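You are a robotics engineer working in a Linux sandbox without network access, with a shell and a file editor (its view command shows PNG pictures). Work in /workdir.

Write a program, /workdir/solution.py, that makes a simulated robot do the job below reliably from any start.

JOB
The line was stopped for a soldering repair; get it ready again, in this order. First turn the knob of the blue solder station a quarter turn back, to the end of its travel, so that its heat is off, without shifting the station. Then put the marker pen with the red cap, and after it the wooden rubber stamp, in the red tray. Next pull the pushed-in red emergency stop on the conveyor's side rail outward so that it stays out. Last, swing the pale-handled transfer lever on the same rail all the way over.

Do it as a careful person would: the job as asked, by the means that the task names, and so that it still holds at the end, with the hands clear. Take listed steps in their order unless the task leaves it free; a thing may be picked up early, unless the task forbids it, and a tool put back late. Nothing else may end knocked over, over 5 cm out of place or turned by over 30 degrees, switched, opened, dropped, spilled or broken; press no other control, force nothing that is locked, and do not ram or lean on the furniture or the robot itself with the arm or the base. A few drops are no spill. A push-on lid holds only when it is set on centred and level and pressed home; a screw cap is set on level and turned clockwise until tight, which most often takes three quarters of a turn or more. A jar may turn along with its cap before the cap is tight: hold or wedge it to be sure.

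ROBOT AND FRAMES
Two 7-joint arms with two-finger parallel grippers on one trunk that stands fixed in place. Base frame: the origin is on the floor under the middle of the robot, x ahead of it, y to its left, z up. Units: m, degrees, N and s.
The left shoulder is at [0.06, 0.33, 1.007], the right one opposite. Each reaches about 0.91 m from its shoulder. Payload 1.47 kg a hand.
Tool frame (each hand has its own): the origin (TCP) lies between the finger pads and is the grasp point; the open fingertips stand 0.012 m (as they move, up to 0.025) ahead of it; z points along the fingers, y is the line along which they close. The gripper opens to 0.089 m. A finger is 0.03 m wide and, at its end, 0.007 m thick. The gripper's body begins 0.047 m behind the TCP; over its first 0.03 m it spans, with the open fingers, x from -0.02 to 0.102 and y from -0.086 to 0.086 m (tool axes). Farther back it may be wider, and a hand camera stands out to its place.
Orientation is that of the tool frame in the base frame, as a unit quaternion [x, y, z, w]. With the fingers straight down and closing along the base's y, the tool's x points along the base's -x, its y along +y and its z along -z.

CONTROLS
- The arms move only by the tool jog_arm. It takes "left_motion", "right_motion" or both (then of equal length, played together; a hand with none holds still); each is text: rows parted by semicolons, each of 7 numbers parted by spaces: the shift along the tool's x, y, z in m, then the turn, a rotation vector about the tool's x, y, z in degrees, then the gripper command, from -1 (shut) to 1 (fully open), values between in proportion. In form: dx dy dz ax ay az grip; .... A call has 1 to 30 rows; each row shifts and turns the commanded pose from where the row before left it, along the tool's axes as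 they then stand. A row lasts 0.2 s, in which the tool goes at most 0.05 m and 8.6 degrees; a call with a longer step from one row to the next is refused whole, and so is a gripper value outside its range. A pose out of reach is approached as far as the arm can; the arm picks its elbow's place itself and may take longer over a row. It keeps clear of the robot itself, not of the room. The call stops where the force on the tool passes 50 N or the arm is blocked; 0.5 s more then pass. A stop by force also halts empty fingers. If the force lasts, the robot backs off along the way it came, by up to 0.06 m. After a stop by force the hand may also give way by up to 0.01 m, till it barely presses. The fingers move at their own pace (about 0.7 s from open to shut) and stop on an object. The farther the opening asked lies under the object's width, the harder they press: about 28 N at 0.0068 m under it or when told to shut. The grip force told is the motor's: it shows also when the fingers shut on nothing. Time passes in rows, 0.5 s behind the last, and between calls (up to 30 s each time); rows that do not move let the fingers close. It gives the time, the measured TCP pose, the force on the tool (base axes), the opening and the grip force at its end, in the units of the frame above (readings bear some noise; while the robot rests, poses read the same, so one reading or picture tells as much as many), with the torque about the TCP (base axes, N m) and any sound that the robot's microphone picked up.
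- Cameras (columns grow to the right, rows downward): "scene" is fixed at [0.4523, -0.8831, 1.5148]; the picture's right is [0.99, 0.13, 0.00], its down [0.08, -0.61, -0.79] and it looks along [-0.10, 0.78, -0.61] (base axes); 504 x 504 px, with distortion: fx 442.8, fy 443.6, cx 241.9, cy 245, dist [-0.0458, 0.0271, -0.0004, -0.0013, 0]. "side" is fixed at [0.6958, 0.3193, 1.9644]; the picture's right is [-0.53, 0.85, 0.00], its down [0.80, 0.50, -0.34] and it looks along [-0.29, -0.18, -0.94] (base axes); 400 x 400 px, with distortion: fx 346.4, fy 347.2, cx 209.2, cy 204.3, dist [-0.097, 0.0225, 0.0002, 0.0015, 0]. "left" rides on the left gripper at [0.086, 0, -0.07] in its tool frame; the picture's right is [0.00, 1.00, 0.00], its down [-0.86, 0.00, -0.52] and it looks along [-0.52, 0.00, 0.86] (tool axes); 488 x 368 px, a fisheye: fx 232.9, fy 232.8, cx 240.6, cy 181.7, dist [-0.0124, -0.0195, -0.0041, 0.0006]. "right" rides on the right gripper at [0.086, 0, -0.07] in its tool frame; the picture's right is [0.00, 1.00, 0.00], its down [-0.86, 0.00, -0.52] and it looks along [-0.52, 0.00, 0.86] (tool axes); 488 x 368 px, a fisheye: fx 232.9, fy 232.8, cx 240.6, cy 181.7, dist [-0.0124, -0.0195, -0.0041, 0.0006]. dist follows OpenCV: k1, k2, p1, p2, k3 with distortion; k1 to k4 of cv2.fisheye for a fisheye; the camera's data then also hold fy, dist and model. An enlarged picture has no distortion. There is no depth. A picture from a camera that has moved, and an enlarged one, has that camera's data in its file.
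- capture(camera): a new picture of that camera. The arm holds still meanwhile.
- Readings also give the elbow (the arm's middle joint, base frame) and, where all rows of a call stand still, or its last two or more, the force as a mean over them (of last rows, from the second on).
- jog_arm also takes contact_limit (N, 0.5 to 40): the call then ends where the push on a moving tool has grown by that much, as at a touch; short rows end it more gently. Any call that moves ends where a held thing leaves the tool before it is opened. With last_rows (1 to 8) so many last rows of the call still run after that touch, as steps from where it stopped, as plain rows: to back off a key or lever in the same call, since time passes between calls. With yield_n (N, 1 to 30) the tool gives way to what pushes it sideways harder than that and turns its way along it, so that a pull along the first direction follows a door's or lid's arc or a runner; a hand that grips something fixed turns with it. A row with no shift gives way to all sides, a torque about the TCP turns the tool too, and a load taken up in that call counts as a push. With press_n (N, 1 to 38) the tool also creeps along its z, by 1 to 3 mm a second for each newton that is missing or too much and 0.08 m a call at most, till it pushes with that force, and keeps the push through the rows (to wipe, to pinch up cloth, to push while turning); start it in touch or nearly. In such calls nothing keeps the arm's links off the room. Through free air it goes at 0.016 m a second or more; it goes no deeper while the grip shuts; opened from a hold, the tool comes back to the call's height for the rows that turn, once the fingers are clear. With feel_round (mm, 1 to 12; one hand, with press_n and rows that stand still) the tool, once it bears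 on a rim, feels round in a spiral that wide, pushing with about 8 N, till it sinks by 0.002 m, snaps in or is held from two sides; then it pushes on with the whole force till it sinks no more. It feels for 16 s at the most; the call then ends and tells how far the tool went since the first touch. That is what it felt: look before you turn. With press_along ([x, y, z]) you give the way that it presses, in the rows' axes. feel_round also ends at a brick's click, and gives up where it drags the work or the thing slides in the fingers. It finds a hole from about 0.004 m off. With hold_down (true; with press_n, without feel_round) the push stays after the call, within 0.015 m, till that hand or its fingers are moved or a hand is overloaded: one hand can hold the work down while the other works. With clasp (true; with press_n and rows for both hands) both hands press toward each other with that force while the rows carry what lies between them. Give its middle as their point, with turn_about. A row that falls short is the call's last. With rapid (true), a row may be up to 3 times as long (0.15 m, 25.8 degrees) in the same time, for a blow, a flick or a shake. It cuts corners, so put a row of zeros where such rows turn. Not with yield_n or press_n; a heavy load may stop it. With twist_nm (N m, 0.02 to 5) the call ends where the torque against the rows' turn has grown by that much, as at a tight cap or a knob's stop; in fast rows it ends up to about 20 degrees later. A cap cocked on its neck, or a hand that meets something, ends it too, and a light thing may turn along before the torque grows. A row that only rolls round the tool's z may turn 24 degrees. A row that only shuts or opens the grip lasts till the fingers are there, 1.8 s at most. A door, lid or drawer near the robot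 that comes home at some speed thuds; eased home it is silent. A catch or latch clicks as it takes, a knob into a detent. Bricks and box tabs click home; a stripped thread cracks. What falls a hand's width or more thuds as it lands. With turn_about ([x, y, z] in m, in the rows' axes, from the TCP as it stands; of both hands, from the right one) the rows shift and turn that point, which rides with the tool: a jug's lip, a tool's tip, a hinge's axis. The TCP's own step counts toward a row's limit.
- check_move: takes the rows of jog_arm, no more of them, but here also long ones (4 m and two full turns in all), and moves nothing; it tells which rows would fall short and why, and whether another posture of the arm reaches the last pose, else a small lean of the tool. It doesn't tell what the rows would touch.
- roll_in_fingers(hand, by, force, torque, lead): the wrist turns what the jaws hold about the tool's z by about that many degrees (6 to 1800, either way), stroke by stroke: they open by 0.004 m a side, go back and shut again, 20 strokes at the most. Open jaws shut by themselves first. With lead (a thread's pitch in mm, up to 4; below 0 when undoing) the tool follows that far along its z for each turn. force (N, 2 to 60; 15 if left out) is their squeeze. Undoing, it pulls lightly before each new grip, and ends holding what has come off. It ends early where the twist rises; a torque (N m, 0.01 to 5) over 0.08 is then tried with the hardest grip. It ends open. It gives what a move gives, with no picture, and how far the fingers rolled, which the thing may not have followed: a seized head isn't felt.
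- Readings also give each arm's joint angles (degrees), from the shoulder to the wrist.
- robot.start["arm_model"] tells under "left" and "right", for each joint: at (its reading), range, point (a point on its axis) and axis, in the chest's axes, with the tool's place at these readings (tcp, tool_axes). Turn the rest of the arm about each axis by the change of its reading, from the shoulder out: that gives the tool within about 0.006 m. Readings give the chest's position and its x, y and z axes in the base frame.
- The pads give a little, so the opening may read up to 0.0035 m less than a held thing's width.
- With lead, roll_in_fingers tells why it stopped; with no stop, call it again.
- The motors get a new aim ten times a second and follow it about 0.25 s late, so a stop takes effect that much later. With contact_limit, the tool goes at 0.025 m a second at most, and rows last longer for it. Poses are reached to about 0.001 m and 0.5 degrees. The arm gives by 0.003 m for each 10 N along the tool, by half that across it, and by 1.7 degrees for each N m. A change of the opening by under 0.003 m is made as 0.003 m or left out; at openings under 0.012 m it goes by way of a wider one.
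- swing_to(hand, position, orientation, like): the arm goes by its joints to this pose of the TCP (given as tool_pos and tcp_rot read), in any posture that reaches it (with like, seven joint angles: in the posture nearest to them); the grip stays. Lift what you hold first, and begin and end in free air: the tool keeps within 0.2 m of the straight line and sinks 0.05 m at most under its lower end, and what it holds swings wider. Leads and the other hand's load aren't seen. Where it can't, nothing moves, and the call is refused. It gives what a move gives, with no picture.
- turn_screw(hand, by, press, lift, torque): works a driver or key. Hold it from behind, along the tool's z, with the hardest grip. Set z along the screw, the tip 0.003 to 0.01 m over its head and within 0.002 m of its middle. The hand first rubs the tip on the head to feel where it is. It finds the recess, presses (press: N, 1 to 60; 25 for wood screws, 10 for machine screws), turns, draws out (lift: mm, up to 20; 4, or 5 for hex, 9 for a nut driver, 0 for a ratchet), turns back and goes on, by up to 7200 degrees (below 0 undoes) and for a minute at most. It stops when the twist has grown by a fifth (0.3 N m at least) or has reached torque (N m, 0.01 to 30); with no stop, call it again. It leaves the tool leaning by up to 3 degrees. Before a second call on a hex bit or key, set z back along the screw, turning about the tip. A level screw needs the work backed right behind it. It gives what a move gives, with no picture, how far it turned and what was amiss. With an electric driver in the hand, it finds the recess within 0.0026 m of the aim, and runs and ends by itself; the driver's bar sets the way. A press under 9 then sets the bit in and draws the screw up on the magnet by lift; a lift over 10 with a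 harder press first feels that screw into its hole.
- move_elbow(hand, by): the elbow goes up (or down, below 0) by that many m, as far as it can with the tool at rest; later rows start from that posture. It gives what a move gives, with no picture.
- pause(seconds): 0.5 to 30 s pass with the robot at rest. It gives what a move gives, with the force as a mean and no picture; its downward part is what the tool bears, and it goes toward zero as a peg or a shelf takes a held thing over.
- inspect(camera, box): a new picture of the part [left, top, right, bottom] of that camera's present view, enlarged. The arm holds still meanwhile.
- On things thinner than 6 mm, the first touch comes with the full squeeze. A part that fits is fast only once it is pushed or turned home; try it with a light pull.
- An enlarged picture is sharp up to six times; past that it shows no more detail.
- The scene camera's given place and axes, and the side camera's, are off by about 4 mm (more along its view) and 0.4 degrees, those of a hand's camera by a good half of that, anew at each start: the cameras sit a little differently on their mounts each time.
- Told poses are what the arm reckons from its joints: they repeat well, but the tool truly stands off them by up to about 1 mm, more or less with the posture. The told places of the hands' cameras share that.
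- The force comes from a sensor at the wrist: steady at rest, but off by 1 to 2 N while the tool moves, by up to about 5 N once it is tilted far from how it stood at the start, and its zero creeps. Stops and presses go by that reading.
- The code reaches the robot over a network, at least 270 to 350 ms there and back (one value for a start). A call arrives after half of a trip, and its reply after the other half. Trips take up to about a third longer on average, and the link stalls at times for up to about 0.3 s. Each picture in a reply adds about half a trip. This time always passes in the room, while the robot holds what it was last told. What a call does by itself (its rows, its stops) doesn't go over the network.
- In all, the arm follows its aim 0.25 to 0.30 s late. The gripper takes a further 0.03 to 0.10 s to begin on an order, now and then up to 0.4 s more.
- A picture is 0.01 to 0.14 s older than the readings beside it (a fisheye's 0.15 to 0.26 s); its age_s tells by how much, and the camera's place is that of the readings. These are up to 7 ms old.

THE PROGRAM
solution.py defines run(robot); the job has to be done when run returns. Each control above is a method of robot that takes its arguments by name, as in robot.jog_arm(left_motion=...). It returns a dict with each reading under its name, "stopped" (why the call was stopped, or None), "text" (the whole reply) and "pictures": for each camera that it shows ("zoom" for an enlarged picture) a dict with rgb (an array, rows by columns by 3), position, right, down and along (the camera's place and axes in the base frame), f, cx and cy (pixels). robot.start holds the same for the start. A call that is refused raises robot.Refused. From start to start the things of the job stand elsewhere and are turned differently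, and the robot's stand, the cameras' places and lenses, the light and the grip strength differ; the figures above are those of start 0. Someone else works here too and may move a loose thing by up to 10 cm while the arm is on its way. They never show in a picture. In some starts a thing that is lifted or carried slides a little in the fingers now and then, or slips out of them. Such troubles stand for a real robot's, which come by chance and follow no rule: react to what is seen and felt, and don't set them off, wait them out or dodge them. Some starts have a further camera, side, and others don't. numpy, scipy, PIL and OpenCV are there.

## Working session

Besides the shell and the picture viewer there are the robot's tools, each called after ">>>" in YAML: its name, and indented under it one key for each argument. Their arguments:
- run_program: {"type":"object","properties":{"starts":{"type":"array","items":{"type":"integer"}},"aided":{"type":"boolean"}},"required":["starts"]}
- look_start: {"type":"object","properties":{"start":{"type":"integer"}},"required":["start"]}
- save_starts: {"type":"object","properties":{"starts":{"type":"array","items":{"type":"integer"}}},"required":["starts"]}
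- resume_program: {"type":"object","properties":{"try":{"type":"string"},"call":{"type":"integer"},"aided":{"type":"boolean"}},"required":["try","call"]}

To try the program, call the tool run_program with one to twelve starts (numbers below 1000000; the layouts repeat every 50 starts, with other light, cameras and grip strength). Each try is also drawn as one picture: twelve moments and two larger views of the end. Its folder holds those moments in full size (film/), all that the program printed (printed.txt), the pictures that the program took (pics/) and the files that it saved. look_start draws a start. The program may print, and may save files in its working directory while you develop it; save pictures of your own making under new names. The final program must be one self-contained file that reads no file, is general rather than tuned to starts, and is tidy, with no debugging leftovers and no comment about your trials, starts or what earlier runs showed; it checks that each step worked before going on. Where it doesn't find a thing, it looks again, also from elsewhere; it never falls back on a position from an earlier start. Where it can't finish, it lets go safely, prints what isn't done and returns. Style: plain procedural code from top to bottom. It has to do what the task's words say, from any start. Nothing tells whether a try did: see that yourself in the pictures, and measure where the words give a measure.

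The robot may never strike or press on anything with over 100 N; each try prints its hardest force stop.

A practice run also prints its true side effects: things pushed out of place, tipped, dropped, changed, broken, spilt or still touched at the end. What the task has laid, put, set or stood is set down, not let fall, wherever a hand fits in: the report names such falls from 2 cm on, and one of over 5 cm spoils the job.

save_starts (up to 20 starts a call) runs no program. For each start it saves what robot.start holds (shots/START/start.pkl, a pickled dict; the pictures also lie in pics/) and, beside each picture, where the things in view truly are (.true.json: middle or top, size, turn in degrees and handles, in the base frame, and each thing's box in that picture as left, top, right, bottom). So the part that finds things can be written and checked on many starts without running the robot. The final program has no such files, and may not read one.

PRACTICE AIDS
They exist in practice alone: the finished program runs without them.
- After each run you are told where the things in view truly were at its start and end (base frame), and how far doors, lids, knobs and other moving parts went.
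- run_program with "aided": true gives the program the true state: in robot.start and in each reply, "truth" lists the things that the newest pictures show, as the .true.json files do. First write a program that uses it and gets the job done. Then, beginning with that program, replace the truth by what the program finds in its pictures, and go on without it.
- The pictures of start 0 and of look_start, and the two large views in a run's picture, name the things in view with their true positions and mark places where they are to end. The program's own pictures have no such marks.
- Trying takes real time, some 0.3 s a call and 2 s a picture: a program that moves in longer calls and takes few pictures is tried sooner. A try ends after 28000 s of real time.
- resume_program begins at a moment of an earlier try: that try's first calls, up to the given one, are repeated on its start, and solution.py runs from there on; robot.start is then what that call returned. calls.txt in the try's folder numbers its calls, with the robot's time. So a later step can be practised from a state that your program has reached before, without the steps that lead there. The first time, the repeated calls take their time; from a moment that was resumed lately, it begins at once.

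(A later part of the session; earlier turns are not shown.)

>>> run_program:
  starts: [5,10,11,12,19,50,51,52,53,54,56,57]
  aided: true

```text
start 5: the program ran to its end; ended at 162 s after 80 calls; force stops 0; side effects: none; picture: runs/010_start5/film.png
truly, at the start (base frame, m): solder station heat knob middle [0.38, 0.528, 0.793], turned to 90.0 degrees (shut 0.0, open 270.0); marker pen middle [0.46, 0.165, 0.774], turned -6.0 degrees; red reject tray top [0.668, 0.093, 0.769], turned 155.0 degrees; rubber stamp middle [0.5, 0.053, 0.803], turned 60.0 degrees; emergency stop middle [0.25, -0.43, 0.774], slid to 0.012 (shut 0.0, open 0.012); transfer lever middle [0.238, -0.21, 0.822], turned to 0.0 degrees (shut 0.0, open 50.0); red reject tray middle [0.668, 0.093, 0.79], turned 155.0 degrees; solder station middle [0.462, 0.48, 0.833], turned -90.0 degrees
truly, at the end (base frame, m): solder station heat knob middle [0.38, 0.528, 0.793], turned to 0.0 degrees (shut 0.0, open 270.0); marker pen middle [0.664, 0.081, 0.778], turned -5.0 degrees; red reject tray top [0.668, 0.093, 0.769], turned 155.0 degrees; rubber stamp middle [0.635, 0.138, 0.807], turned 151.0 degrees; emergency stop middle [0.25, -0.43, 0.786], slid to 0.0 (shut 0.0, open 0.012); transfer lever middle [0.238, -0.116, 0.778], turned to 50.0 degrees (shut 0.0, open 50.0); solder station middle [0.462, 0.48, 0.833], turned -90.0 degrees
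truly, parts that move: solder station heat knob turns from 0 (shut) to 270 (open) degrees: 90 at the start, -0 to 90.2 on the way, 0 at the end; emergency stop slides from 0 (shut) to 12 (open) mm: 12 at the start, -0 to 12 on the way, 0 at the end; transfer lever turns from 0 (shut) to 50 (open) degrees: 0 at the start, 0 to 50 on the way, 50 at the end; fan impeller turns from 0 (shut) to 360 (open) degrees: -0 at the start, -0 to -0 on the way, -0 at the end

start 10: the program ran to its end; ended at 172 s after 80 calls; force stops 0; side effects: none; picture: runs/010_start10/film.png
truly, at the start (base frame, m): solder station heat knob middle [0.43, 0.528, 0.793], turned to 90.0 degrees (shut 0.0, open 270.0); marker pen middle [0.416, 0.105, 0.774], turned -113.0 degrees; red reject tray top [0.623, 0.243, 0.769], turned -97.0 degrees; rubber stamp middle [0.767, 0.051, 0.803], turned -145.0 degrees; emergency stop middle [0.3, -0.43, 0.774], slid to 0.012 (shut 0.0, open 0.012); transfer lever middle [0.288, -0.21, 0.822], turned to 0.0 degrees (shut 0.0, open 50.0); red reject tray middle [0.623, 0.243, 0.79], turned -97.0 degrees; solder station middle [0.512, 0.48, 0.833], turned -90.0 degrees
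truly, at the end (base frame, m): solder station heat knob middle [0.43, 0.528, 0.793], turned to 0.0 degrees (shut 0.0, open 270.0); marker pen middle [0.634, 0.242, 0.778], turned -77.0 degrees; red reject tray top [0.623, 0.243, 0.769], turned -97.0 degrees; rubber stamp middle [0.593, 0.198, 0.807], turned -97.0 degrees; emergency stop middle [0.3, -0.43, 0.786], slid to 0.0 (shut 0.0, open 0.012); transfer lever middle [0.288, -0.116, 0.778], turned to 50.0 degrees (shut 0.0, open 50.0); solder station middle [0.512, 0.48, 0.833], turned -90.0 degrees; red reject tray middle [0.623, 0.243, 0.79], turned -97.0 degrees; small axial fan middle [0.57, 0.87, 0.843], turned 110.0 degrees
truly, parts that move: solder station heat knob turns from 0 (shut) to 270 (open) degrees: 90 at the start, -0 to 90 on the way, 0 at the end; emergency stop slides from 0 (shut) to 12 (open) mm: 12 at the start, -0 to 12 on the way, 0 at the end; transfer lever turns from 0 (shut) to 50 (open) degrees: 0 at the start, 0 to 50 on the way, 50 at the end; fan impeller turns from 0 (shut) to 360 (open) degrees: -0 at the start, -0 to -0 on the way, -0 at the end

start 11: the program ran to its end; ended at 169 s after 77 calls; force stops 0; side effects: none; picture: runs/010_start11/film.png
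truly, at the start (base frame, m): solder station heat knob middle [0.431, 0.528, 0.793], turned to 90.0 degrees (shut 0.0, open 270.0); marker pen middle [0.487, 0.239, 0.774], turned -141.0 degrees; red reject tray top [0.722, 0.326, 0.769], turned 34.0 degrees; rubber stamp middle [0.62, 0.167, 0.803], turned -6.0 degrees; emergency stop middle [0.3, -0.43, 0.774], slid to 0.012 (shut 0.0, open 0.012); transfer lever middle [0.288, -0.21, 0.822], turned to 0.0 degrees (shut 0.0, open 50.0); solder station middle [0.512, 0.48, 0.833], turned -90.0 degrees
truly, at the end (base frame, m): solder station heat knob middle [0.431, 0.527, 0.793], turned to 0.0 degrees (shut 0.0, open 270.0); marker pen middle [0.715, 0.337, 0.778], turned -126.0 degrees; red reject tray top [0.722, 0.326, 0.769], turned 34.0 degrees; rubber stamp middle [0.775, 0.335, 0.807], turned 34.0 degrees; emergency stop middle [0.3, -0.43, 0.786], slid to 0.0 (shut 0.0, open 0.012); transfer lever middle [0.288, -0.117, 0.778], turned to 50.0 degrees (shut 0.0, open 50.0); solder station middle [0.512, 0.48, 0.833], turned -90.0 degrees; red reject tray middle [0.722, 0.326, 0.79], turned 34.0 degrees; small axial fan middle [0.57, 0.87, 0.843], turned 110.0 degrees
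truly, parts that move: solder station heat knob turns from 0 (shut) to 270 (open) degrees: 90 at the start, -0 to 90 on the way, 0 at the end; emergency stop slides from 0 (shut) to 12 (open) mm: 12 at the start, -0 to 12 on the way, 0 at the end; transfer lever turns from 0 (shut) to 50 (open) degrees: 0 at the start, 0 to 50 on the way, 50 at the end; fan impeller turns from 0 (shut) to 360 (open) degrees: -0 at the start, -0 to -0 on the way, -0 at the end

start 12: the program ran to its end; ended at 170 s after 80 calls; force stops 0; side effects: none; picture: runs/010_start12/film.png
truly, at the start (base frame, m): solder station heat knob middle [0.38, 0.478, 0.793], turned to 90.0 degrees (shut 0.0, open 270.0); marker pen middle [0.372, -0.028, 0.774], turned 155.0 degrees; red reject tray top [0.826, 0.248, 0.769], turned 133.0 degrees; rubber stamp middle [0.526, -0.015, 0.803], turned 38.0 degrees; emergency stop middle [0.25, -0.48, 0.774], slid to 0.012 (shut 0.0, open 0.012); transfer lever middle [0.238, -0.26, 0.822], turned to 0.0 degrees (shut 0.0, open 50.0); solder station middle [0.462, 0.43, 0.833], turned -90.0 degrees
truly, at the end (base frame, m): solder station heat knob middle [0.38, 0.477, 0.793], turned to 0.0 degrees (shut 0.0, open 270.0); marker pen middle [0.816, 0.258, 0.778], turned 173.0 degrees; red reject tray top [0.826, 0.246, 0.769], turned 133.0 degrees; rubber stamp middle [0.851, 0.202, 0.807], turned 12.0 degrees; emergency stop middle [0.25, -0.48, 0.786], slid to 0.0 (shut 0.0, open 0.012); transfer lever middle [0.238, -0.166, 0.778], turned to 50.0 degrees (shut 0.0, open 50.0); solder station middle [0.461, 0.43, 0.833], turned -90.0 degrees; small axial fan middle [0.52, 0.82, 0.843], turned 110.0 degrees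; red reject tray middle [0.826, 0.246, 0.79], turned 133.0 degrees; fan impeller middle [0.52, 0.82, 0.811], turned to -0.0 degrees (shut 0.0, open 360.0)
truly, parts that move: solder station heat knob turns from 0 (shut) to 270 (open) degrees: 90 at the start, -0 to 90.4 on the way, 0 at the end; emergency stop slides from 0 (shut) to 12 (open) mm: 12 at the start, -0 to 12 on the way, 0 at the end; transfer lever turns from 0 (shut) to 50 (open) degrees: 0 at the start, 0 to 50 on the way, 50 at the end; fan impeller turns from 0 (shut) to 360 (open) degrees: -0 at the start, -0 to -0 on the way, -0 at the end

start 19: the program ran to its end; ended at 250 s after 120 calls; force stops 0; side effects: none; picture: runs/010_start19/film.png
truly, at the start (base frame, m): solder station heat knob middle [0.43, 0.478, 0.793], turned to 90.0 degrees (shut 0.0, open 270.0); marker pen middle [0.528, 0.125, 0.774], turned 124.0 degrees; red reject tray top [0.795, 0.211, 0.769], turned 31.0 degrees; rubber stamp middle [0.465, -0.006, 0.803], turned 146.0 degrees; emergency stop middle [0.3, -0.48, 0.774], slid to 0.012 (shut 0.0, open 0.012); transfer lever middle [0.288, -0.26, 0.822], turned to 0.0 degrees (shut 0.0, open 50.0); solder station middle [0.512, 0.43, 0.833], turned -90.0 degrees
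truly, at the end (base frame, m): solder station heat knob middle [0.43, 0.477, 0.793], turned to 0.0 degrees (shut 0.0, open 270.0); marker pen middle [0.803, 0.206, 0.779], turned -170.0 degrees; red reject tray top [0.795, 0.212, 0.769], turned 31.0 degrees; rubber stamp middle [0.78, 0.167, 0.785], turned 118.0 degrees; emergency stop middle [0.3, -0.48, 0.786], slid to 0.0001 (shut 0.0, open 0.012); transfer lever middle [0.288, -0.166, 0.778], turned to 50.0 degrees (shut 0.0, open 50.0); solder station middle [0.512, 0.43, 0.833], turned -90.0 degrees; small axial fan middle [0.57, 0.82, 0.843], turned 110.0 degrees; fan impeller middle [0.57, 0.82, 0.811], turned to -0.0 degrees (shut 0.0, open 360.0); red reject tray middle [0.795, 0.212, 0.79], turned 31.0 degrees
truly, parts that move: solder station heat knob turns from 0 (shut) to 270 (open) degrees: 90 at the start, -0 to 90 on the way, 0 at the end; emergency stop slides from 0 (shut) to 12 (open) mm: 12 at the start, -0 to 12 on the way, 0.1 at the end; transfer lever turns from 0 (shut) to 50 (open) degrees: 0 at the start, 0 to 50 on the way, 50 at the end; fan impeller turns from 0 (shut) to 360 (open) degrees: -0 at the start, -0 to -0 on the way, -0 at the end

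start 50: the program ran to its end; ended at 208 s after 100 calls; force stops 0; side effects: none; picture: runs/010_start50/film.png
truly, at the start (base frame, m): solder station heat knob middle [0.48, 0.528, 0.793], turned to 90.0 degrees (shut 0.0, open 270.0); marker pen middle [0.534, 0.295, 0.774], turned 163.0 degrees; red reject tray top [0.807, 0.266, 0.769], turned 82.0 degrees; rubber stamp middle [0.484, 0.13, 0.803], turned 78.0 degrees; emergency stop middle [0.35, -0.43, 0.774], slid to 0.012 (shut 0.0, open 0.012); transfer lever middle [0.338, -0.21, 0.822], turned to 0.0 degrees (shut 0.0, open 50.0); solder station middle [0.562, 0.48, 0.833], turned -90.0 degrees
truly, at the end (base frame, m): solder station heat knob middle [0.48, 0.528, 0.793], turned to 0.0 degrees (shut 0.0, open 270.0); marker pen middle [0.807, 0.25, 0.778], turned 122.0 degrees; red reject tray top [0.807, 0.266, 0.769], turned 82.0 degrees; rubber stamp middle [0.824, 0.312, 0.807], turned 141.0 degrees; emergency stop middle [0.35, -0.43, 0.786], slid to 0.0 (shut 0.0, open 0.012); transfer lever middle [0.338, -0.116, 0.778], turned to 50.0 degrees (shut 0.0, open 50.0); solder station middle [0.562, 0.48, 0.833], turned -90.0 degrees; red reject tray middle [0.807, 0.266, 0.79], turned 82.0 degrees; small axial fan middle [0.62, 0.87, 0.843], turned 110.0 degrees
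truly, parts that move: solder station heat knob turns from 0 (shut) to 270 (open) degrees: 90 at the start, -0 to 90.3 on the way, 0 at the end; emergency stop slides from 0 (shut) to 12 (open) mm: 12 at the start, -0 to 12 on the way, 0 at the end; transfer lever turns from 0 (shut) to 50 (open) degrees: 0 at the start, 0 to 50 on the way, 50 at the end; fan impeller turns from 0 (shut) to 360 (open) degrees: -0 at the start, -0 to -0 on the way, -0 at the end

start 51: the program ran to its end; ended at 166 s after 77 calls; force stops 0; side effects: none; picture: runs/010_start51/film.png
truly, at the start (base frame, m): solder station heat knob middle [0.481, 0.528, 0.793], turned to 90.0 degrees (shut 0.0, open 270.0); marker pen middle [0.452, 0.246, 0.774], turned 2.0 degrees; red reject tray top [0.759, 0.115, 0.769], turned -167.0 degrees; rubber stamp middle [0.492, 0.054, 0.803], turned -169.0 degrees; emergency stop middle [0.35, -0.43, 0.774], slid to 0.012 (shut 0.0, open 0.012); transfer lever middle [0.338, -0.21, 0.822], turned to 0.0 degrees (shut 0.0, open 50.0)
truly, at the end (base frame, m): solder station heat knob middle [0.48, 0.528, 0.793], turned to 0.1 degrees (shut 0.0, open 270.0); marker pen middle [0.745, 0.111, 0.778], turned -27.0 degrees; red reject tray top [0.759, 0.115, 0.769], turned -167.0 degrees; rubber stamp middle [0.802, 0.15, 0.807], turned -167.0 degrees; emergency stop middle [0.35, -0.43, 0.786], slid to 0.0001 (shut 0.0, open 0.012); transfer lever middle [0.338, -0.117, 0.778], turned to 50.0 degrees (shut 0.0, open 50.0); solder station middle [0.561, 0.48, 0.833], turned -90.0 degrees; small axial fan middle [0.62, 0.87, 0.843], turned 110.0 degrees
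truly, parts that move: solder station heat knob turns from 0 (shut) to 270 (open) degrees: 90 at the start, -0 to 90.2 on the way, 0.1 at the end; emergency stop slides from 0 (shut) to 12 (open) mm: 12 at the start, -0 to 12 on the way, 0.1 at the end; transfer lever turns from 0 (shut) to 50 (open) degrees: 0 at the start, 0 to 50 on the way, 50 at the end; fan impeller turns from 0 (shut) to 360 (open) degrees: -0 at the start, -0 to -0 on the way, -0 at the end

start 52: the program ran to its end; ended at 171 s after 78 calls; force stops 0; side effects: none; picture: runs/010_start52/film.png
truly, at the start (base frame, m): solder station heat knob middle [0.43, 0.528, 0.793], turned to 90.0 degrees (shut 0.0, open 270.0); marker pen middle [0.368, 0.127, 0.774], turned 124.0 degrees; red reject tray top [0.853, 0.193, 0.769], turned -141.0 degrees; rubber stamp middle [0.496, 0.169, 0.803], turned 6.0 degrees; emergency stop middle [0.3, -0.43, 0.774], slid to 0.012 (shut 0.0, open 0.012); transfer lever middle [0.288, -0.21, 0.822], turned to 0.0 degrees (shut 0.0, open 50.0); solder station middle [0.512, 0.48, 0.833], turned -90.0 degrees
truly, at the end (base frame, m): solder station heat knob middle [0.429, 0.527, 0.793], turned to 0.0 degrees (shut 0.0, open 270.0); marker pen middle [0.844, 0.187, 0.778], turned 179.0 degrees; red reject tray top [0.853, 0.193, 0.769], turned -141.0 degrees; rubber stamp middle [0.83, 0.145, 0.807], turned 9.0 degrees; emergency stop middle [0.3, -0.43, 0.786], slid to 0.0 (shut 0.0, open 0.012); transfer lever middle [0.288, -0.116, 0.778], turned to 50.0 degrees (shut 0.0, open 50.0); solder station middle [0.511, 0.48, 0.833], turned -90.0 degrees; small axial fan middle [0.57, 0.87, 0.843], turned 110.0 degrees
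truly, parts that move: solder station heat knob turns from 0 (shut) to 270 (open) degrees: 90 at the start, -0 to 90.3 on the way, 0 at the end; emergency stop slides from 0 (shut) to 12 (open) mm: 12 at the start, -0 to 12 on the way, 0 at the end; transfer lever turns from 0 (shut) to 50 (open) degrees: 0 at the start, 0 to 50 on the way, 50 at the end; fan impeller turns from 0 (shut) to 360 (open) degrees: -0 at the start, -0 to -0 on the way, -0 at the end

start 53: the program ran to its end; ended at 49 s after 24 calls; force stops 0; side effects: transfer valve lever was not taken as far as it goes; picture: runs/010_start53/film.png
truly, at the start (base frame, m): solder station heat knob middle [0.43, 0.578, 0.793], turned to 90.0 degrees (shut 0.0, open 270.0); marker pen middle [0.455, 0.273, 0.774], turned -157.0 degrees; red reject tray top [0.716, 0.492, 0.769], turned -19.0 degrees; rubber stamp middle [0.511, 0.114, 0.803], turned 138.0 degrees; emergency stop middle [0.3, -0.38, 0.774], slid to 0.012 (shut 0.0, open 0.012); transfer lever middle [0.288, -0.16, 0.822], turned to 0.0 degrees (shut 0.0, open 50.0); solder station middle [0.512, 0.53, 0.833], turned -90.0 degrees
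truly, at the end (base frame, m): solder station heat knob middle [0.43, 0.577, 0.793], turned to 0.0 degrees (shut 0.0, open 270.0); marker pen middle [0.455, 0.273, 0.774], turned -157.0 degrees; red reject tray top [0.716, 0.492, 0.769], turned -19.0 degrees; rubber stamp middle [0.511, 0.114, 0.803], turned 138.0 degrees; emergency stop middle [0.3, -0.38, 0.774], slid to 0.012 (shut 0.0, open 0.012); transfer lever middle [0.288, -0.16, 0.822], turned to 0.0 degrees (shut 0.0, open 50.0); solder station middle [0.511, 0.53, 0.833], turned -90.0 degrees; small axial fan middle [0.57, 0.92, 0.843], turned 110.0 degrees; fan impeller middle [0.57, 0.92, 0.811], turned to -0.0 degrees (shut 0.0, open 360.0)
truly, parts that move: solder station heat knob turns from 0 (shut) to 270 (open) degrees: 90 at the start, -0 to 90 on the way, 0 at the end; emergency stop slides from 0 (shut) to 12 (open) mm: 12 at the start, 12 to 12 on the way, 12 at the end; transfer lever turns from 0 (shut) to 50 (open) degrees: 0 at the start, 0 to 0 on the way, 0 at the end; fan impeller turns from 0 (shut) to 360 (open) degrees: -0 at the start, -0 to -0 on the way, -0 at the end
Stopped: the left arm can't get where it should. Not done: put the marker in the tray; put the stamp in the tray; pull the emergency stop out; swing the lever over

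start 54: the program ran to its end; ended at 164 s after 78 calls; force stops 0; side effects: none; picture: runs/010_start54/film.png
truly, at the start (base frame, m): solder station heat knob middle [0.38, 0.578, 0.793], turned to 90.0 degrees (shut 0.0, open 270.0); marker pen middle [0.364, 0.096, 0.774], turned 153.0 degrees; red reject tray top [0.679, 0.22, 0.769], turned -29.0 degrees; rubber stamp middle [0.574, 0.063, 0.803], turned -104.0 degrees; emergency stop middle [0.25, -0.38, 0.774], slid to 0.012 (shut 0.0, open 0.012); transfer lever middle [0.238, -0.16, 0.822], turned to 0.0 degrees (shut 0.0, open 50.0)
truly, at the end (base frame, m): solder station heat knob middle [0.381, 0.577, 0.793], turned to 0.0 degrees (shut 0.0, open 270.0); marker pen middle [0.687, 0.23, 0.778], turned 171.0 degrees; red reject tray top [0.679, 0.22, 0.769], turned -29.0 degrees; rubber stamp middle [0.71, 0.175, 0.807], turned -33.0 degrees; emergency stop middle [0.25, -0.38, 0.786], slid to 0.0001 (shut 0.0, open 0.012); transfer lever middle [0.238, -0.066, 0.778], turned to 50.0 degrees (shut 0.0, open 50.0); solder station middle [0.462, 0.53, 0.833], turned -90.0 degrees; red reject tray middle [0.679, 0.22, 0.79], turned -29.0 degrees
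truly, parts that move: solder station heat knob turns from 0 (shut) to 270 (open) degrees: 90 at the start, -0 to 90.3 on the way, 0 at the end; emergency stop slides from 0 (shut) to 12 (open) mm: 12 at the start, -0 to 12 on the way, 0.1 at the end; transfer lever turns from 0 (shut) to 50 (open) degrees: 0 at the start, 0 to 50 on the way, 50 at the end; fan impeller turns from 0 (shut) to 360 (open) degrees: -0 at the start, -0 to -0 on the way, -0 at the end

start 56: the program ran to its end; ended at 192 s after 90 calls; force stops 0; side effects: none; picture: runs/010_start56/film.png
truly, at the start (base frame, m): solder station heat knob middle [0.38, 0.478, 0.793], turned to 90.0 degrees (shut 0.0, open 270.0); marker pen middle [0.398, 0.263, 0.774], turned 179.0 degrees; red reject tray top [0.805, 0.14, 0.769], turned -161.0 degrees; rubber stamp middle [0.697, -0.021, 0.803], turned -54.0 degrees; emergency stop middle [0.25, -0.48, 0.774], slid to 0.012 (shut 0.0, open 0.012); transfer lever middle [0.238, -0.26, 0.822], turned to 0.0 degrees (shut 0.0, open 50.0); solder station middle [0.462, 0.43, 0.833], turned -90.0 degrees
truly, at the end (base frame, m): solder station heat knob middle [0.38, 0.477, 0.793], turned to 0.0 degrees (shut 0.0, open 270.0); marker pen middle [0.792, 0.137, 0.778], turned 159.0 degrees; red reject tray top [0.805, 0.14, 0.769], turned -161.0 degrees; rubber stamp middle [0.85, 0.167, 0.807], turned -42.0 degrees; emergency stop middle [0.25, -0.48, 0.786], slid to 0.0001 (shut 0.0, open 0.012); transfer lever middle [0.238, -0.166, 0.778], turned to 50.0 degrees (shut 0.0, open 50.0); solder station middle [0.461, 0.43, 0.833], turned -90.0 degrees; small axial fan middle [0.52, 0.82, 0.843], turned 110.0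 degrees; fan impeller middle [0.52, 0.82, 0.811], turned to -0.0 degrees (shut 0.0, open 360.0)
truly, parts that move: solder station heat knob turns from 0 (shut) to 270 (open) degrees: 90 at the start, -0 to 90.2 on the way, 0 at the end; emergency stop slides from 0 (shut) to 12 (open) mm: 12 at the start, -0 to 12 on the way, 0.1 at the end; transfer lever turns from 0 (shut) to 50 (open) degrees: 0 at the start, 0 to 50 on the way, 50 at the end; fan impeller turns from 0 (shut) to 360 (open) degrees: -0 at the start, -0 to -0 on the way, -0 at the end

start 57: the program ran to its end; ended at 195 s after 88 calls; force stops 0; side effects: none; picture: runs/010_start57/film.png
truly, at the start (base frame, m): solder station heat knob middle [0.381, 0.478, 0.793], turned to 90.0 degrees (shut 0.0, open 270.0); marker pen middle [0.416, 0.154, 0.774], turned 4.0 degrees; red reject tray top [0.617, 0.113, 0.769], turned -62.0 degrees; rubber stamp middle [0.43, -0.001, 0.803], turned -8.0 degrees; emergency stop middle [0.25, -0.48, 0.774], slid to 0.012 (shut 0.0, open 0.012); transfer lever middle [0.238, -0.26, 0.822], turned to 0.0 degrees (shut 0.0, open 50.0); red reject tray middle [0.617, 0.113, 0.79], turned -62.0 degrees
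truly, at the end (base frame, m): solder station heat knob middle [0.38, 0.477, 0.793], turned to 0.0 degrees (shut 0.0, open 270.0); marker pen middle [0.592, 0.098, 0.778], turned -61.0 degrees; red reject tray top [0.618, 0.113, 0.769], turned -62.0 degrees; rubber stamp middle [0.629, 0.152, 0.807], turned 118.0 degrees; emergency stop middle [0.25, -0.48, 0.786], slid to 0.0 (shut 0.0, open 0.012); transfer lever middle [0.238, -0.167, 0.778], turned to 50.0 degrees (shut 0.0, open 50.0); solder station middle [0.462, 0.43, 0.833], turned -90.0 degrees; small axial fan middle [0.52, 0.82, 0.843], turned 110.0 degrees; fan impeller middle [0.52, 0.82, 0.811], turned to -0.0 degrees (shut 0.0, open 360.0)
truly, parts that move: solder station heat knob turns from 0 (shut) to 270 (open) degrees: 90 at the start, -0 to 90.2 on the way, 0 at the end; emergency stop slides from 0 (shut) to 12 (open) mm: 12 at the start, 0 to 12 on the way, 0 at the end; transfer lever turns from 0 (shut) to 50 (open) degrees: 0 at the start, 0 to 50 on the way, 50 at the end; fan impeller turns from 0 (shut) to 360 (open) degrees: -0 at the start, -0 to -0 on the way, -0 at the end
```

```bash
cd /workdir && grep -v "confirm\|spot" runs/010_start53/log.txt | cut -c1-330; for s in 5 10 11 12 19 50 51 52 54 56 57; do echo == $s; grep " l swing r1 swing<study\|knob_view" runs/010_start$s/log.txt | grep -v inspect| sed 's/.*p\[/p[/' | cut -c1-120; done
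```

```text
 TRUTH knob=[[0.43, 0.578, 0.793], 90.0] pen=[[0.455, 0.273, 0.774], -157.0, 0] tray=[[0.716, 0.492, 0.769], -19.0] stamp=[[0.511, 0.114, 0.803], 138.0, 0] stop=[[0.3, -0.38, 0.774], 0.012] lever=[[0.288, -0.16, 0.822], 0.0] station=[[0.512, 0.53, 0.833], -90.0, 0]
  1 t  5.0 r swing r1 swing p[0.33, -0.5192, 1.065] F[0.4, 0.3, -0.4] w0.0889 J[-34, -29, -1, 128, 0, 81, 56]
  2 capture look<find<switch_heat_off
  3 t 12.9 l swing r1 swing<study_knob<switch_heat_off p[0.3459, 0.5776, 1.0653] F[-0.3, 0.1, -0.4] w0.0889 J[74, 43, -138, 128, 42, 83, 105]
  4 t 14.6 l jog_a r4 reach<swing<study_knob p[0.3702, 0.5769, 0.9709] F[-0.1, -0.4, 0.2] w0.0889 J[73, 40, -126, 138, 49, 68, 103] TRUTH tray=[[0.716, 0.492, 0.79], -19.0, 0] fan=[[0.57, 0.92, 0.843], 110.0, 0] impeller=[[0.57, 0.92, 0.811], -0.0]
  5 capture look<find<study_knob
  6 t 17.1 l jog_a r5 reach<knob_view<study_knob p[0.4032, 0.6009, 0.8515] F[-0.6, -0.2, -0.6] w0.0889 J[13, 20, -66, 127, 49, 65, 100]
  7 inspect look<knob_view<study_knob
  8 t 20.4 l jog_a r9 reach<knob_view<study_knob p[0.4023, 0.553, 0.8508] F[0.2, -0.2, -0.3] w0.0889 J[-64, -11, 31, 159, -30, 7, 174]
  9 inspect look<knob_view<study_knob
       fit_knob [0.4384 0.578  0.7938] yaw 0.5 err [-0.6  0. ]
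       pointer_angle 90.96541328523165
       pointer_angle 89.55612632652611
 10 t 21.9 l jog_a r1 reach<turn_knob<switch_heat_off p[0.4028, 0.5576, 0.8427] F[0.0, -0.1, -0.2] w0.0367 J[-82, -11, 48, 159, -32, 4, 176]
 11 t 25.0 l jog_a r11 turn_knob<switch_heat_off p[0.4128, 0.5721, 0.8072] F[-0.2, -0.1, -0.6] w0.0367 J[-135, -14, 102, 157, -20, -5, 168]
 12 t 26.7 l jog_a r2 set_fingers<turn_knob<switch_heat_off p[0.4126, 0.572, 0.8072] F[-0.1, -0.2, -0.6] w0.0252 J[-135, -14, 102, 157, -20, -5, 168]
 13 t 29.9 l jog_a r12 turn_knob<switch_heat_off p[0.4126, 0.5831, 0.8075] F[-4.6, -1.4, 2.7] w0.0252 J[-174, -24, 124, 128, 55, 62, 97] TRUTH knob=[[0.43, 0.577, 0.793], 44.0] station=[[0.511, 0.53, 0.833], -90.0, 0]
 14 t 31.7 l jog_a r2 set_fingers<turn_knob<switch_heat_off p[0.4126, 0.5831, 0.8075] F[-0.1, -0.4, -0.2] w0.0356 J[-174, -24, 124, 128, 55, 62, 97] TRUTH knob=[[0.43, 0.577, 0.793], 43.9]
 15 t 35.0 l jog_a r12 turn_knob<switch_heat_off p[0.4132, 0.5723, 0.8072] F[0.1, 0.8, -0.4] w0.0356 J[-131, -23, 114, 150, 72, 1, 95]
 16 t 36.6 l jog_a r2 set_fingers<turn_knob<switch_heat_off p[0.4134, 0.5716, 0.8067] F[-0.3, -0.4, -0.3] w0.0252 J[-131, -23, 115, 150, 72, 1, 95] TRUTH knob=[[0.43, 0.578, 0.793], 43.5]
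 17 t 39.8 l jog_a r12 turn_knob<switch_heat_off p[0.4129, 0.5832, 0.8069] F[-3.5, -1.3, 0.3] w0.0252 J[-166, -30, 115, 128, 61, 67, 94] TRUTH knob=[[0.43, 0.577, 0.793], -0.0]
 18 t 41.2 l jog_a r2 set_fingers<turn_knob<switch_heat_off p[0.4137, 0.5831, 0.8069] F[-0.5, -0.4, -0.3] w0.0356 J[-166, -30, 115, 127, 61, 67, 94]
 19 t 42.5 l jog_a r2 reach<switch_heat_off p[0.4001, 0.6027, 0.8518] F[-0.4, -0.4, -0.5] w0.0356 J[-162, -29, 106, 125, 56, 73, 96]
 20 inspect look<switch_heat_off
       fit_knob [0.4421 0.576  0.7906] yaw 0.5 err [ 4.1 -1. ]
       pointer_angle -0.7469352290995324
Done: turn the heat off
 21 t 45.8 l jog_a r10 reach<withdraw<swing p[0.3394, 0.6916, 1.0615] F[0.4, 0.2, -0.1] w0.0889 J[-176, -30, 90, 94, 47, 108, 98] TRUTH tray=[[0.716, 0.492, 0.769], -19.0]
       settle NOT ARRIVED by [ 2.5517 -2.7495 -4.3187] [ 0.2  0.  -0.2]
 22 t 46.8 l jog_a r1 reach<withdraw<swing p[0.3393, 0.6918, 1.0648] F[-0.3, -0.1, -0.1] w0.0889 J[-175, -30, 90, 94, 47, 108, 98]
       settle NOT ARRIVED by [ 2.4517 -2.5495 -1.0187] [ 0.5 -0.4 -0.2]
Stopped: the left arm can't get where it should. Not done: put the marker in the tray; put the stamp in the tray; pull the emergency stop out; swing the lever over
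 23 t 48.0 l jog_a r2 set_fingers<stand_down p[0.3393, 0.6919, 1.0647] F[-0.2, -0.1, -0.2] w0.0889 J[-175, -30, 90, 94, 47, 108, 98]
 24 t 49.3 r jog_a r2 set_fingers<stand_down p[0.3303, -0.5193, 1.0647] F[0.2, 0.4, -0.5] w0.0889 J[-34, -29, -1, 128, 0, 81, 56]
== 5
p[0.2944, 0.5313, 1.0649] F[0.3, 0.0, 0.1] w0.0887 J[84, 52, -151, 137, 37, 87, 103] TRUTH tray=[[0.668, 0.093, 0.769], 
p[0.3528, 0.5502, 0.8517] F[0.4, -0.1, 0.2] w0.0887 J[67, 8, -118, 142, 40, 56, 105]
p[0.3523, 0.5037, 0.8507] F[0.0, 0.3, -0.5] w0.0887 J[100, 49, -107, 166, 71, 28, 108]
== 10
p[0.3439, 0.5299, 1.0647] F[0.5, -0.6, -0.1] w0.0888 J[83, 49, -144, 133, 41, 84, 108] TRUTH tray=[[0.623, 0.243, 0.769]
p[0.4009, 0.5508, 0.8511] F[0.8, -0.5, 0.3] w0.0888 J[57, -9, -101, 138, 24, 47, 122]
p[0.4006, 0.5037, 0.851] F[0.6, -0.4, -0.5] w0.0888 J[91, 44, -99, 158, 67, 25, 112]
== 11
p[0.3463, 0.5274, 1.0653] F[0.1, -0.1, -0.2] w0.0889 J[83, 49, -143, 133, 41, 85, 108]
p[0.4036, 0.5516, 0.8514] F[0.0, 0.2, 0.0] w0.0889 J[59, -10, -103, 137, 23, 47, 123]
p[0.403, 0.5042, 0.8512] F[0.0, 0.3, 0.0] w0.0889 J[91, 44, -99, 158, 68, 24, 112]
== 12
p[0.2954, 0.4803, 1.0649] F[0.1, -0.2, -0.1] w0.0887 J[94, 59, -154, 142, 36, 90, 110]
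p[0.3529, 0.499, 0.8516] F[0.1, -0.4, 0.0] w0.0887 J[81, 18, -126, 149, 49, 59, 103]
p[0.3518, 0.4531, 0.8515] F[-0.1, -0.5, -0.3] w0.0887 J[113, 59, -106, 170, 69, 36, 121]
== 19
p[0.3433, 0.4747, 1.0654] F[-0.2, 0.0, 0.0] w0.0887 J[94, 55, -147, 137, 40, 86, 115]
p[0.3999, 0.4988, 0.851] F[-0.1, -0.7, 0.4] w0.0887 J[72, 10, -111, 143, 47, 54, 110]
p[0.3991, 0.4519, 0.8516] F[-0.2, -0.4, 0.0] w0.0887 J[103, 53, -100, 160, 67, 32, 122]
== 50
p[0.397, 0.5294, 1.0648] F[0.0, 0.5, -0.1] w0.0888 J[80, 44, -135, 128, 44, 81, 113]
p[0.4535, 0.5511, 0.8519] F[-0.2, 0.1, -0.1] w0.0888 J[25, 22, -69, 127, 54, 64, 106]
p[0.4528, 0.5042, 0.8513] F[0.0, 0.4, -0.3] w0.0888 J[81, 35, -91, 150, 55, 19, 122] TRUTH tray=[[0.807, 0.266, 0.79], 8
== 51
p[0.3975, 0.5286, 1.0648] F[0.1, -0.2, 0.0] w0.0887 J[80, 44, -135, 127, 43, 82, 113] TRUTH station=[[0.562, 0.48, 0.833
p[0.4539, 0.5505, 0.8513] F[-0.1, 0.3, -0.7] w0.0887 J[25, 22, -69, 127, 55, 64, 106]
p[0.4533, 0.5039, 0.8513] F[0.0, 0.3, 0.1] w0.0887 J[81, 35, -91, 150, 54, 19, 122]
== 52
p[0.3468, 0.5282, 1.0647] F[0.4, 0.1, 0.1] w0.0887 J[83, 49, -143, 133, 41, 84, 109]
p[0.4046, 0.5508, 0.8518] F[-0.2, -0.3, -0.1] w0.0887 J[59, -11, -102, 137, 22, 46, 124]
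p[0.4038, 0.5034, 0.8506] F[0.8, 0.8, 0.3] w0.0887 J[-59, -17, 36, 163, -22, 9, 175]
== 54
p[0.2952, 0.5813, 1.065] F[0.1, -1.2, -0.5] w0.0887 J[74, 45, -145, 132, 39, 85, 98] TRUTH station=[[0.462, 0.53, 0.833]
p[0.3523, 0.6021, 0.8511] F[-0.1, -1.4, -0.3] w0.0887 J[56, -10, -110, 135, 20, 52, 115]
p[0.3521, 0.5551, 0.8508] F[0.2, -0.5, -0.1] w0.0887 J[87, 40, -106, 162, 73, 22, 95]
== 56
p[0.2952, 0.4788, 1.0654] F[-0.3, -0.1, -0.4] w0.0887 J[94, 59, -155, 142, 36, 90, 110]
p[0.3538, 0.5014, 0.8517] F[0.0, 1.1, 0.0] w0.0887 J[81, 16, -126, 148, 48, 59, 104]
p[0.3529, 0.4552, 0.8509] F[0.4, -1.2, -0.2] w0.0887 J[112, 58, -106, 169, 68, 35, 121]
== 57
p[0.2953, 0.4791, 1.065] F[-0.3, -0.4, -0.2] w0.0887 J[94, 59, -154, 142, 36, 89, 110] TRUTH tray=[[0.617, 0.113, 0.769]
p[0.3564, 0.5014, 0.8512] F[0.1, -0.6, 1.0] w0.0887 J[80, 16, -125, 148, 48, 58, 103]
p[0.3551, 0.4543, 0.8509] F[-0.9, -0.2, -0.5] w0.0887 J[112, 58, -106, 169, 69, 34, 120] TRUTH tray=[[0.617, 0.113, 0.79
```

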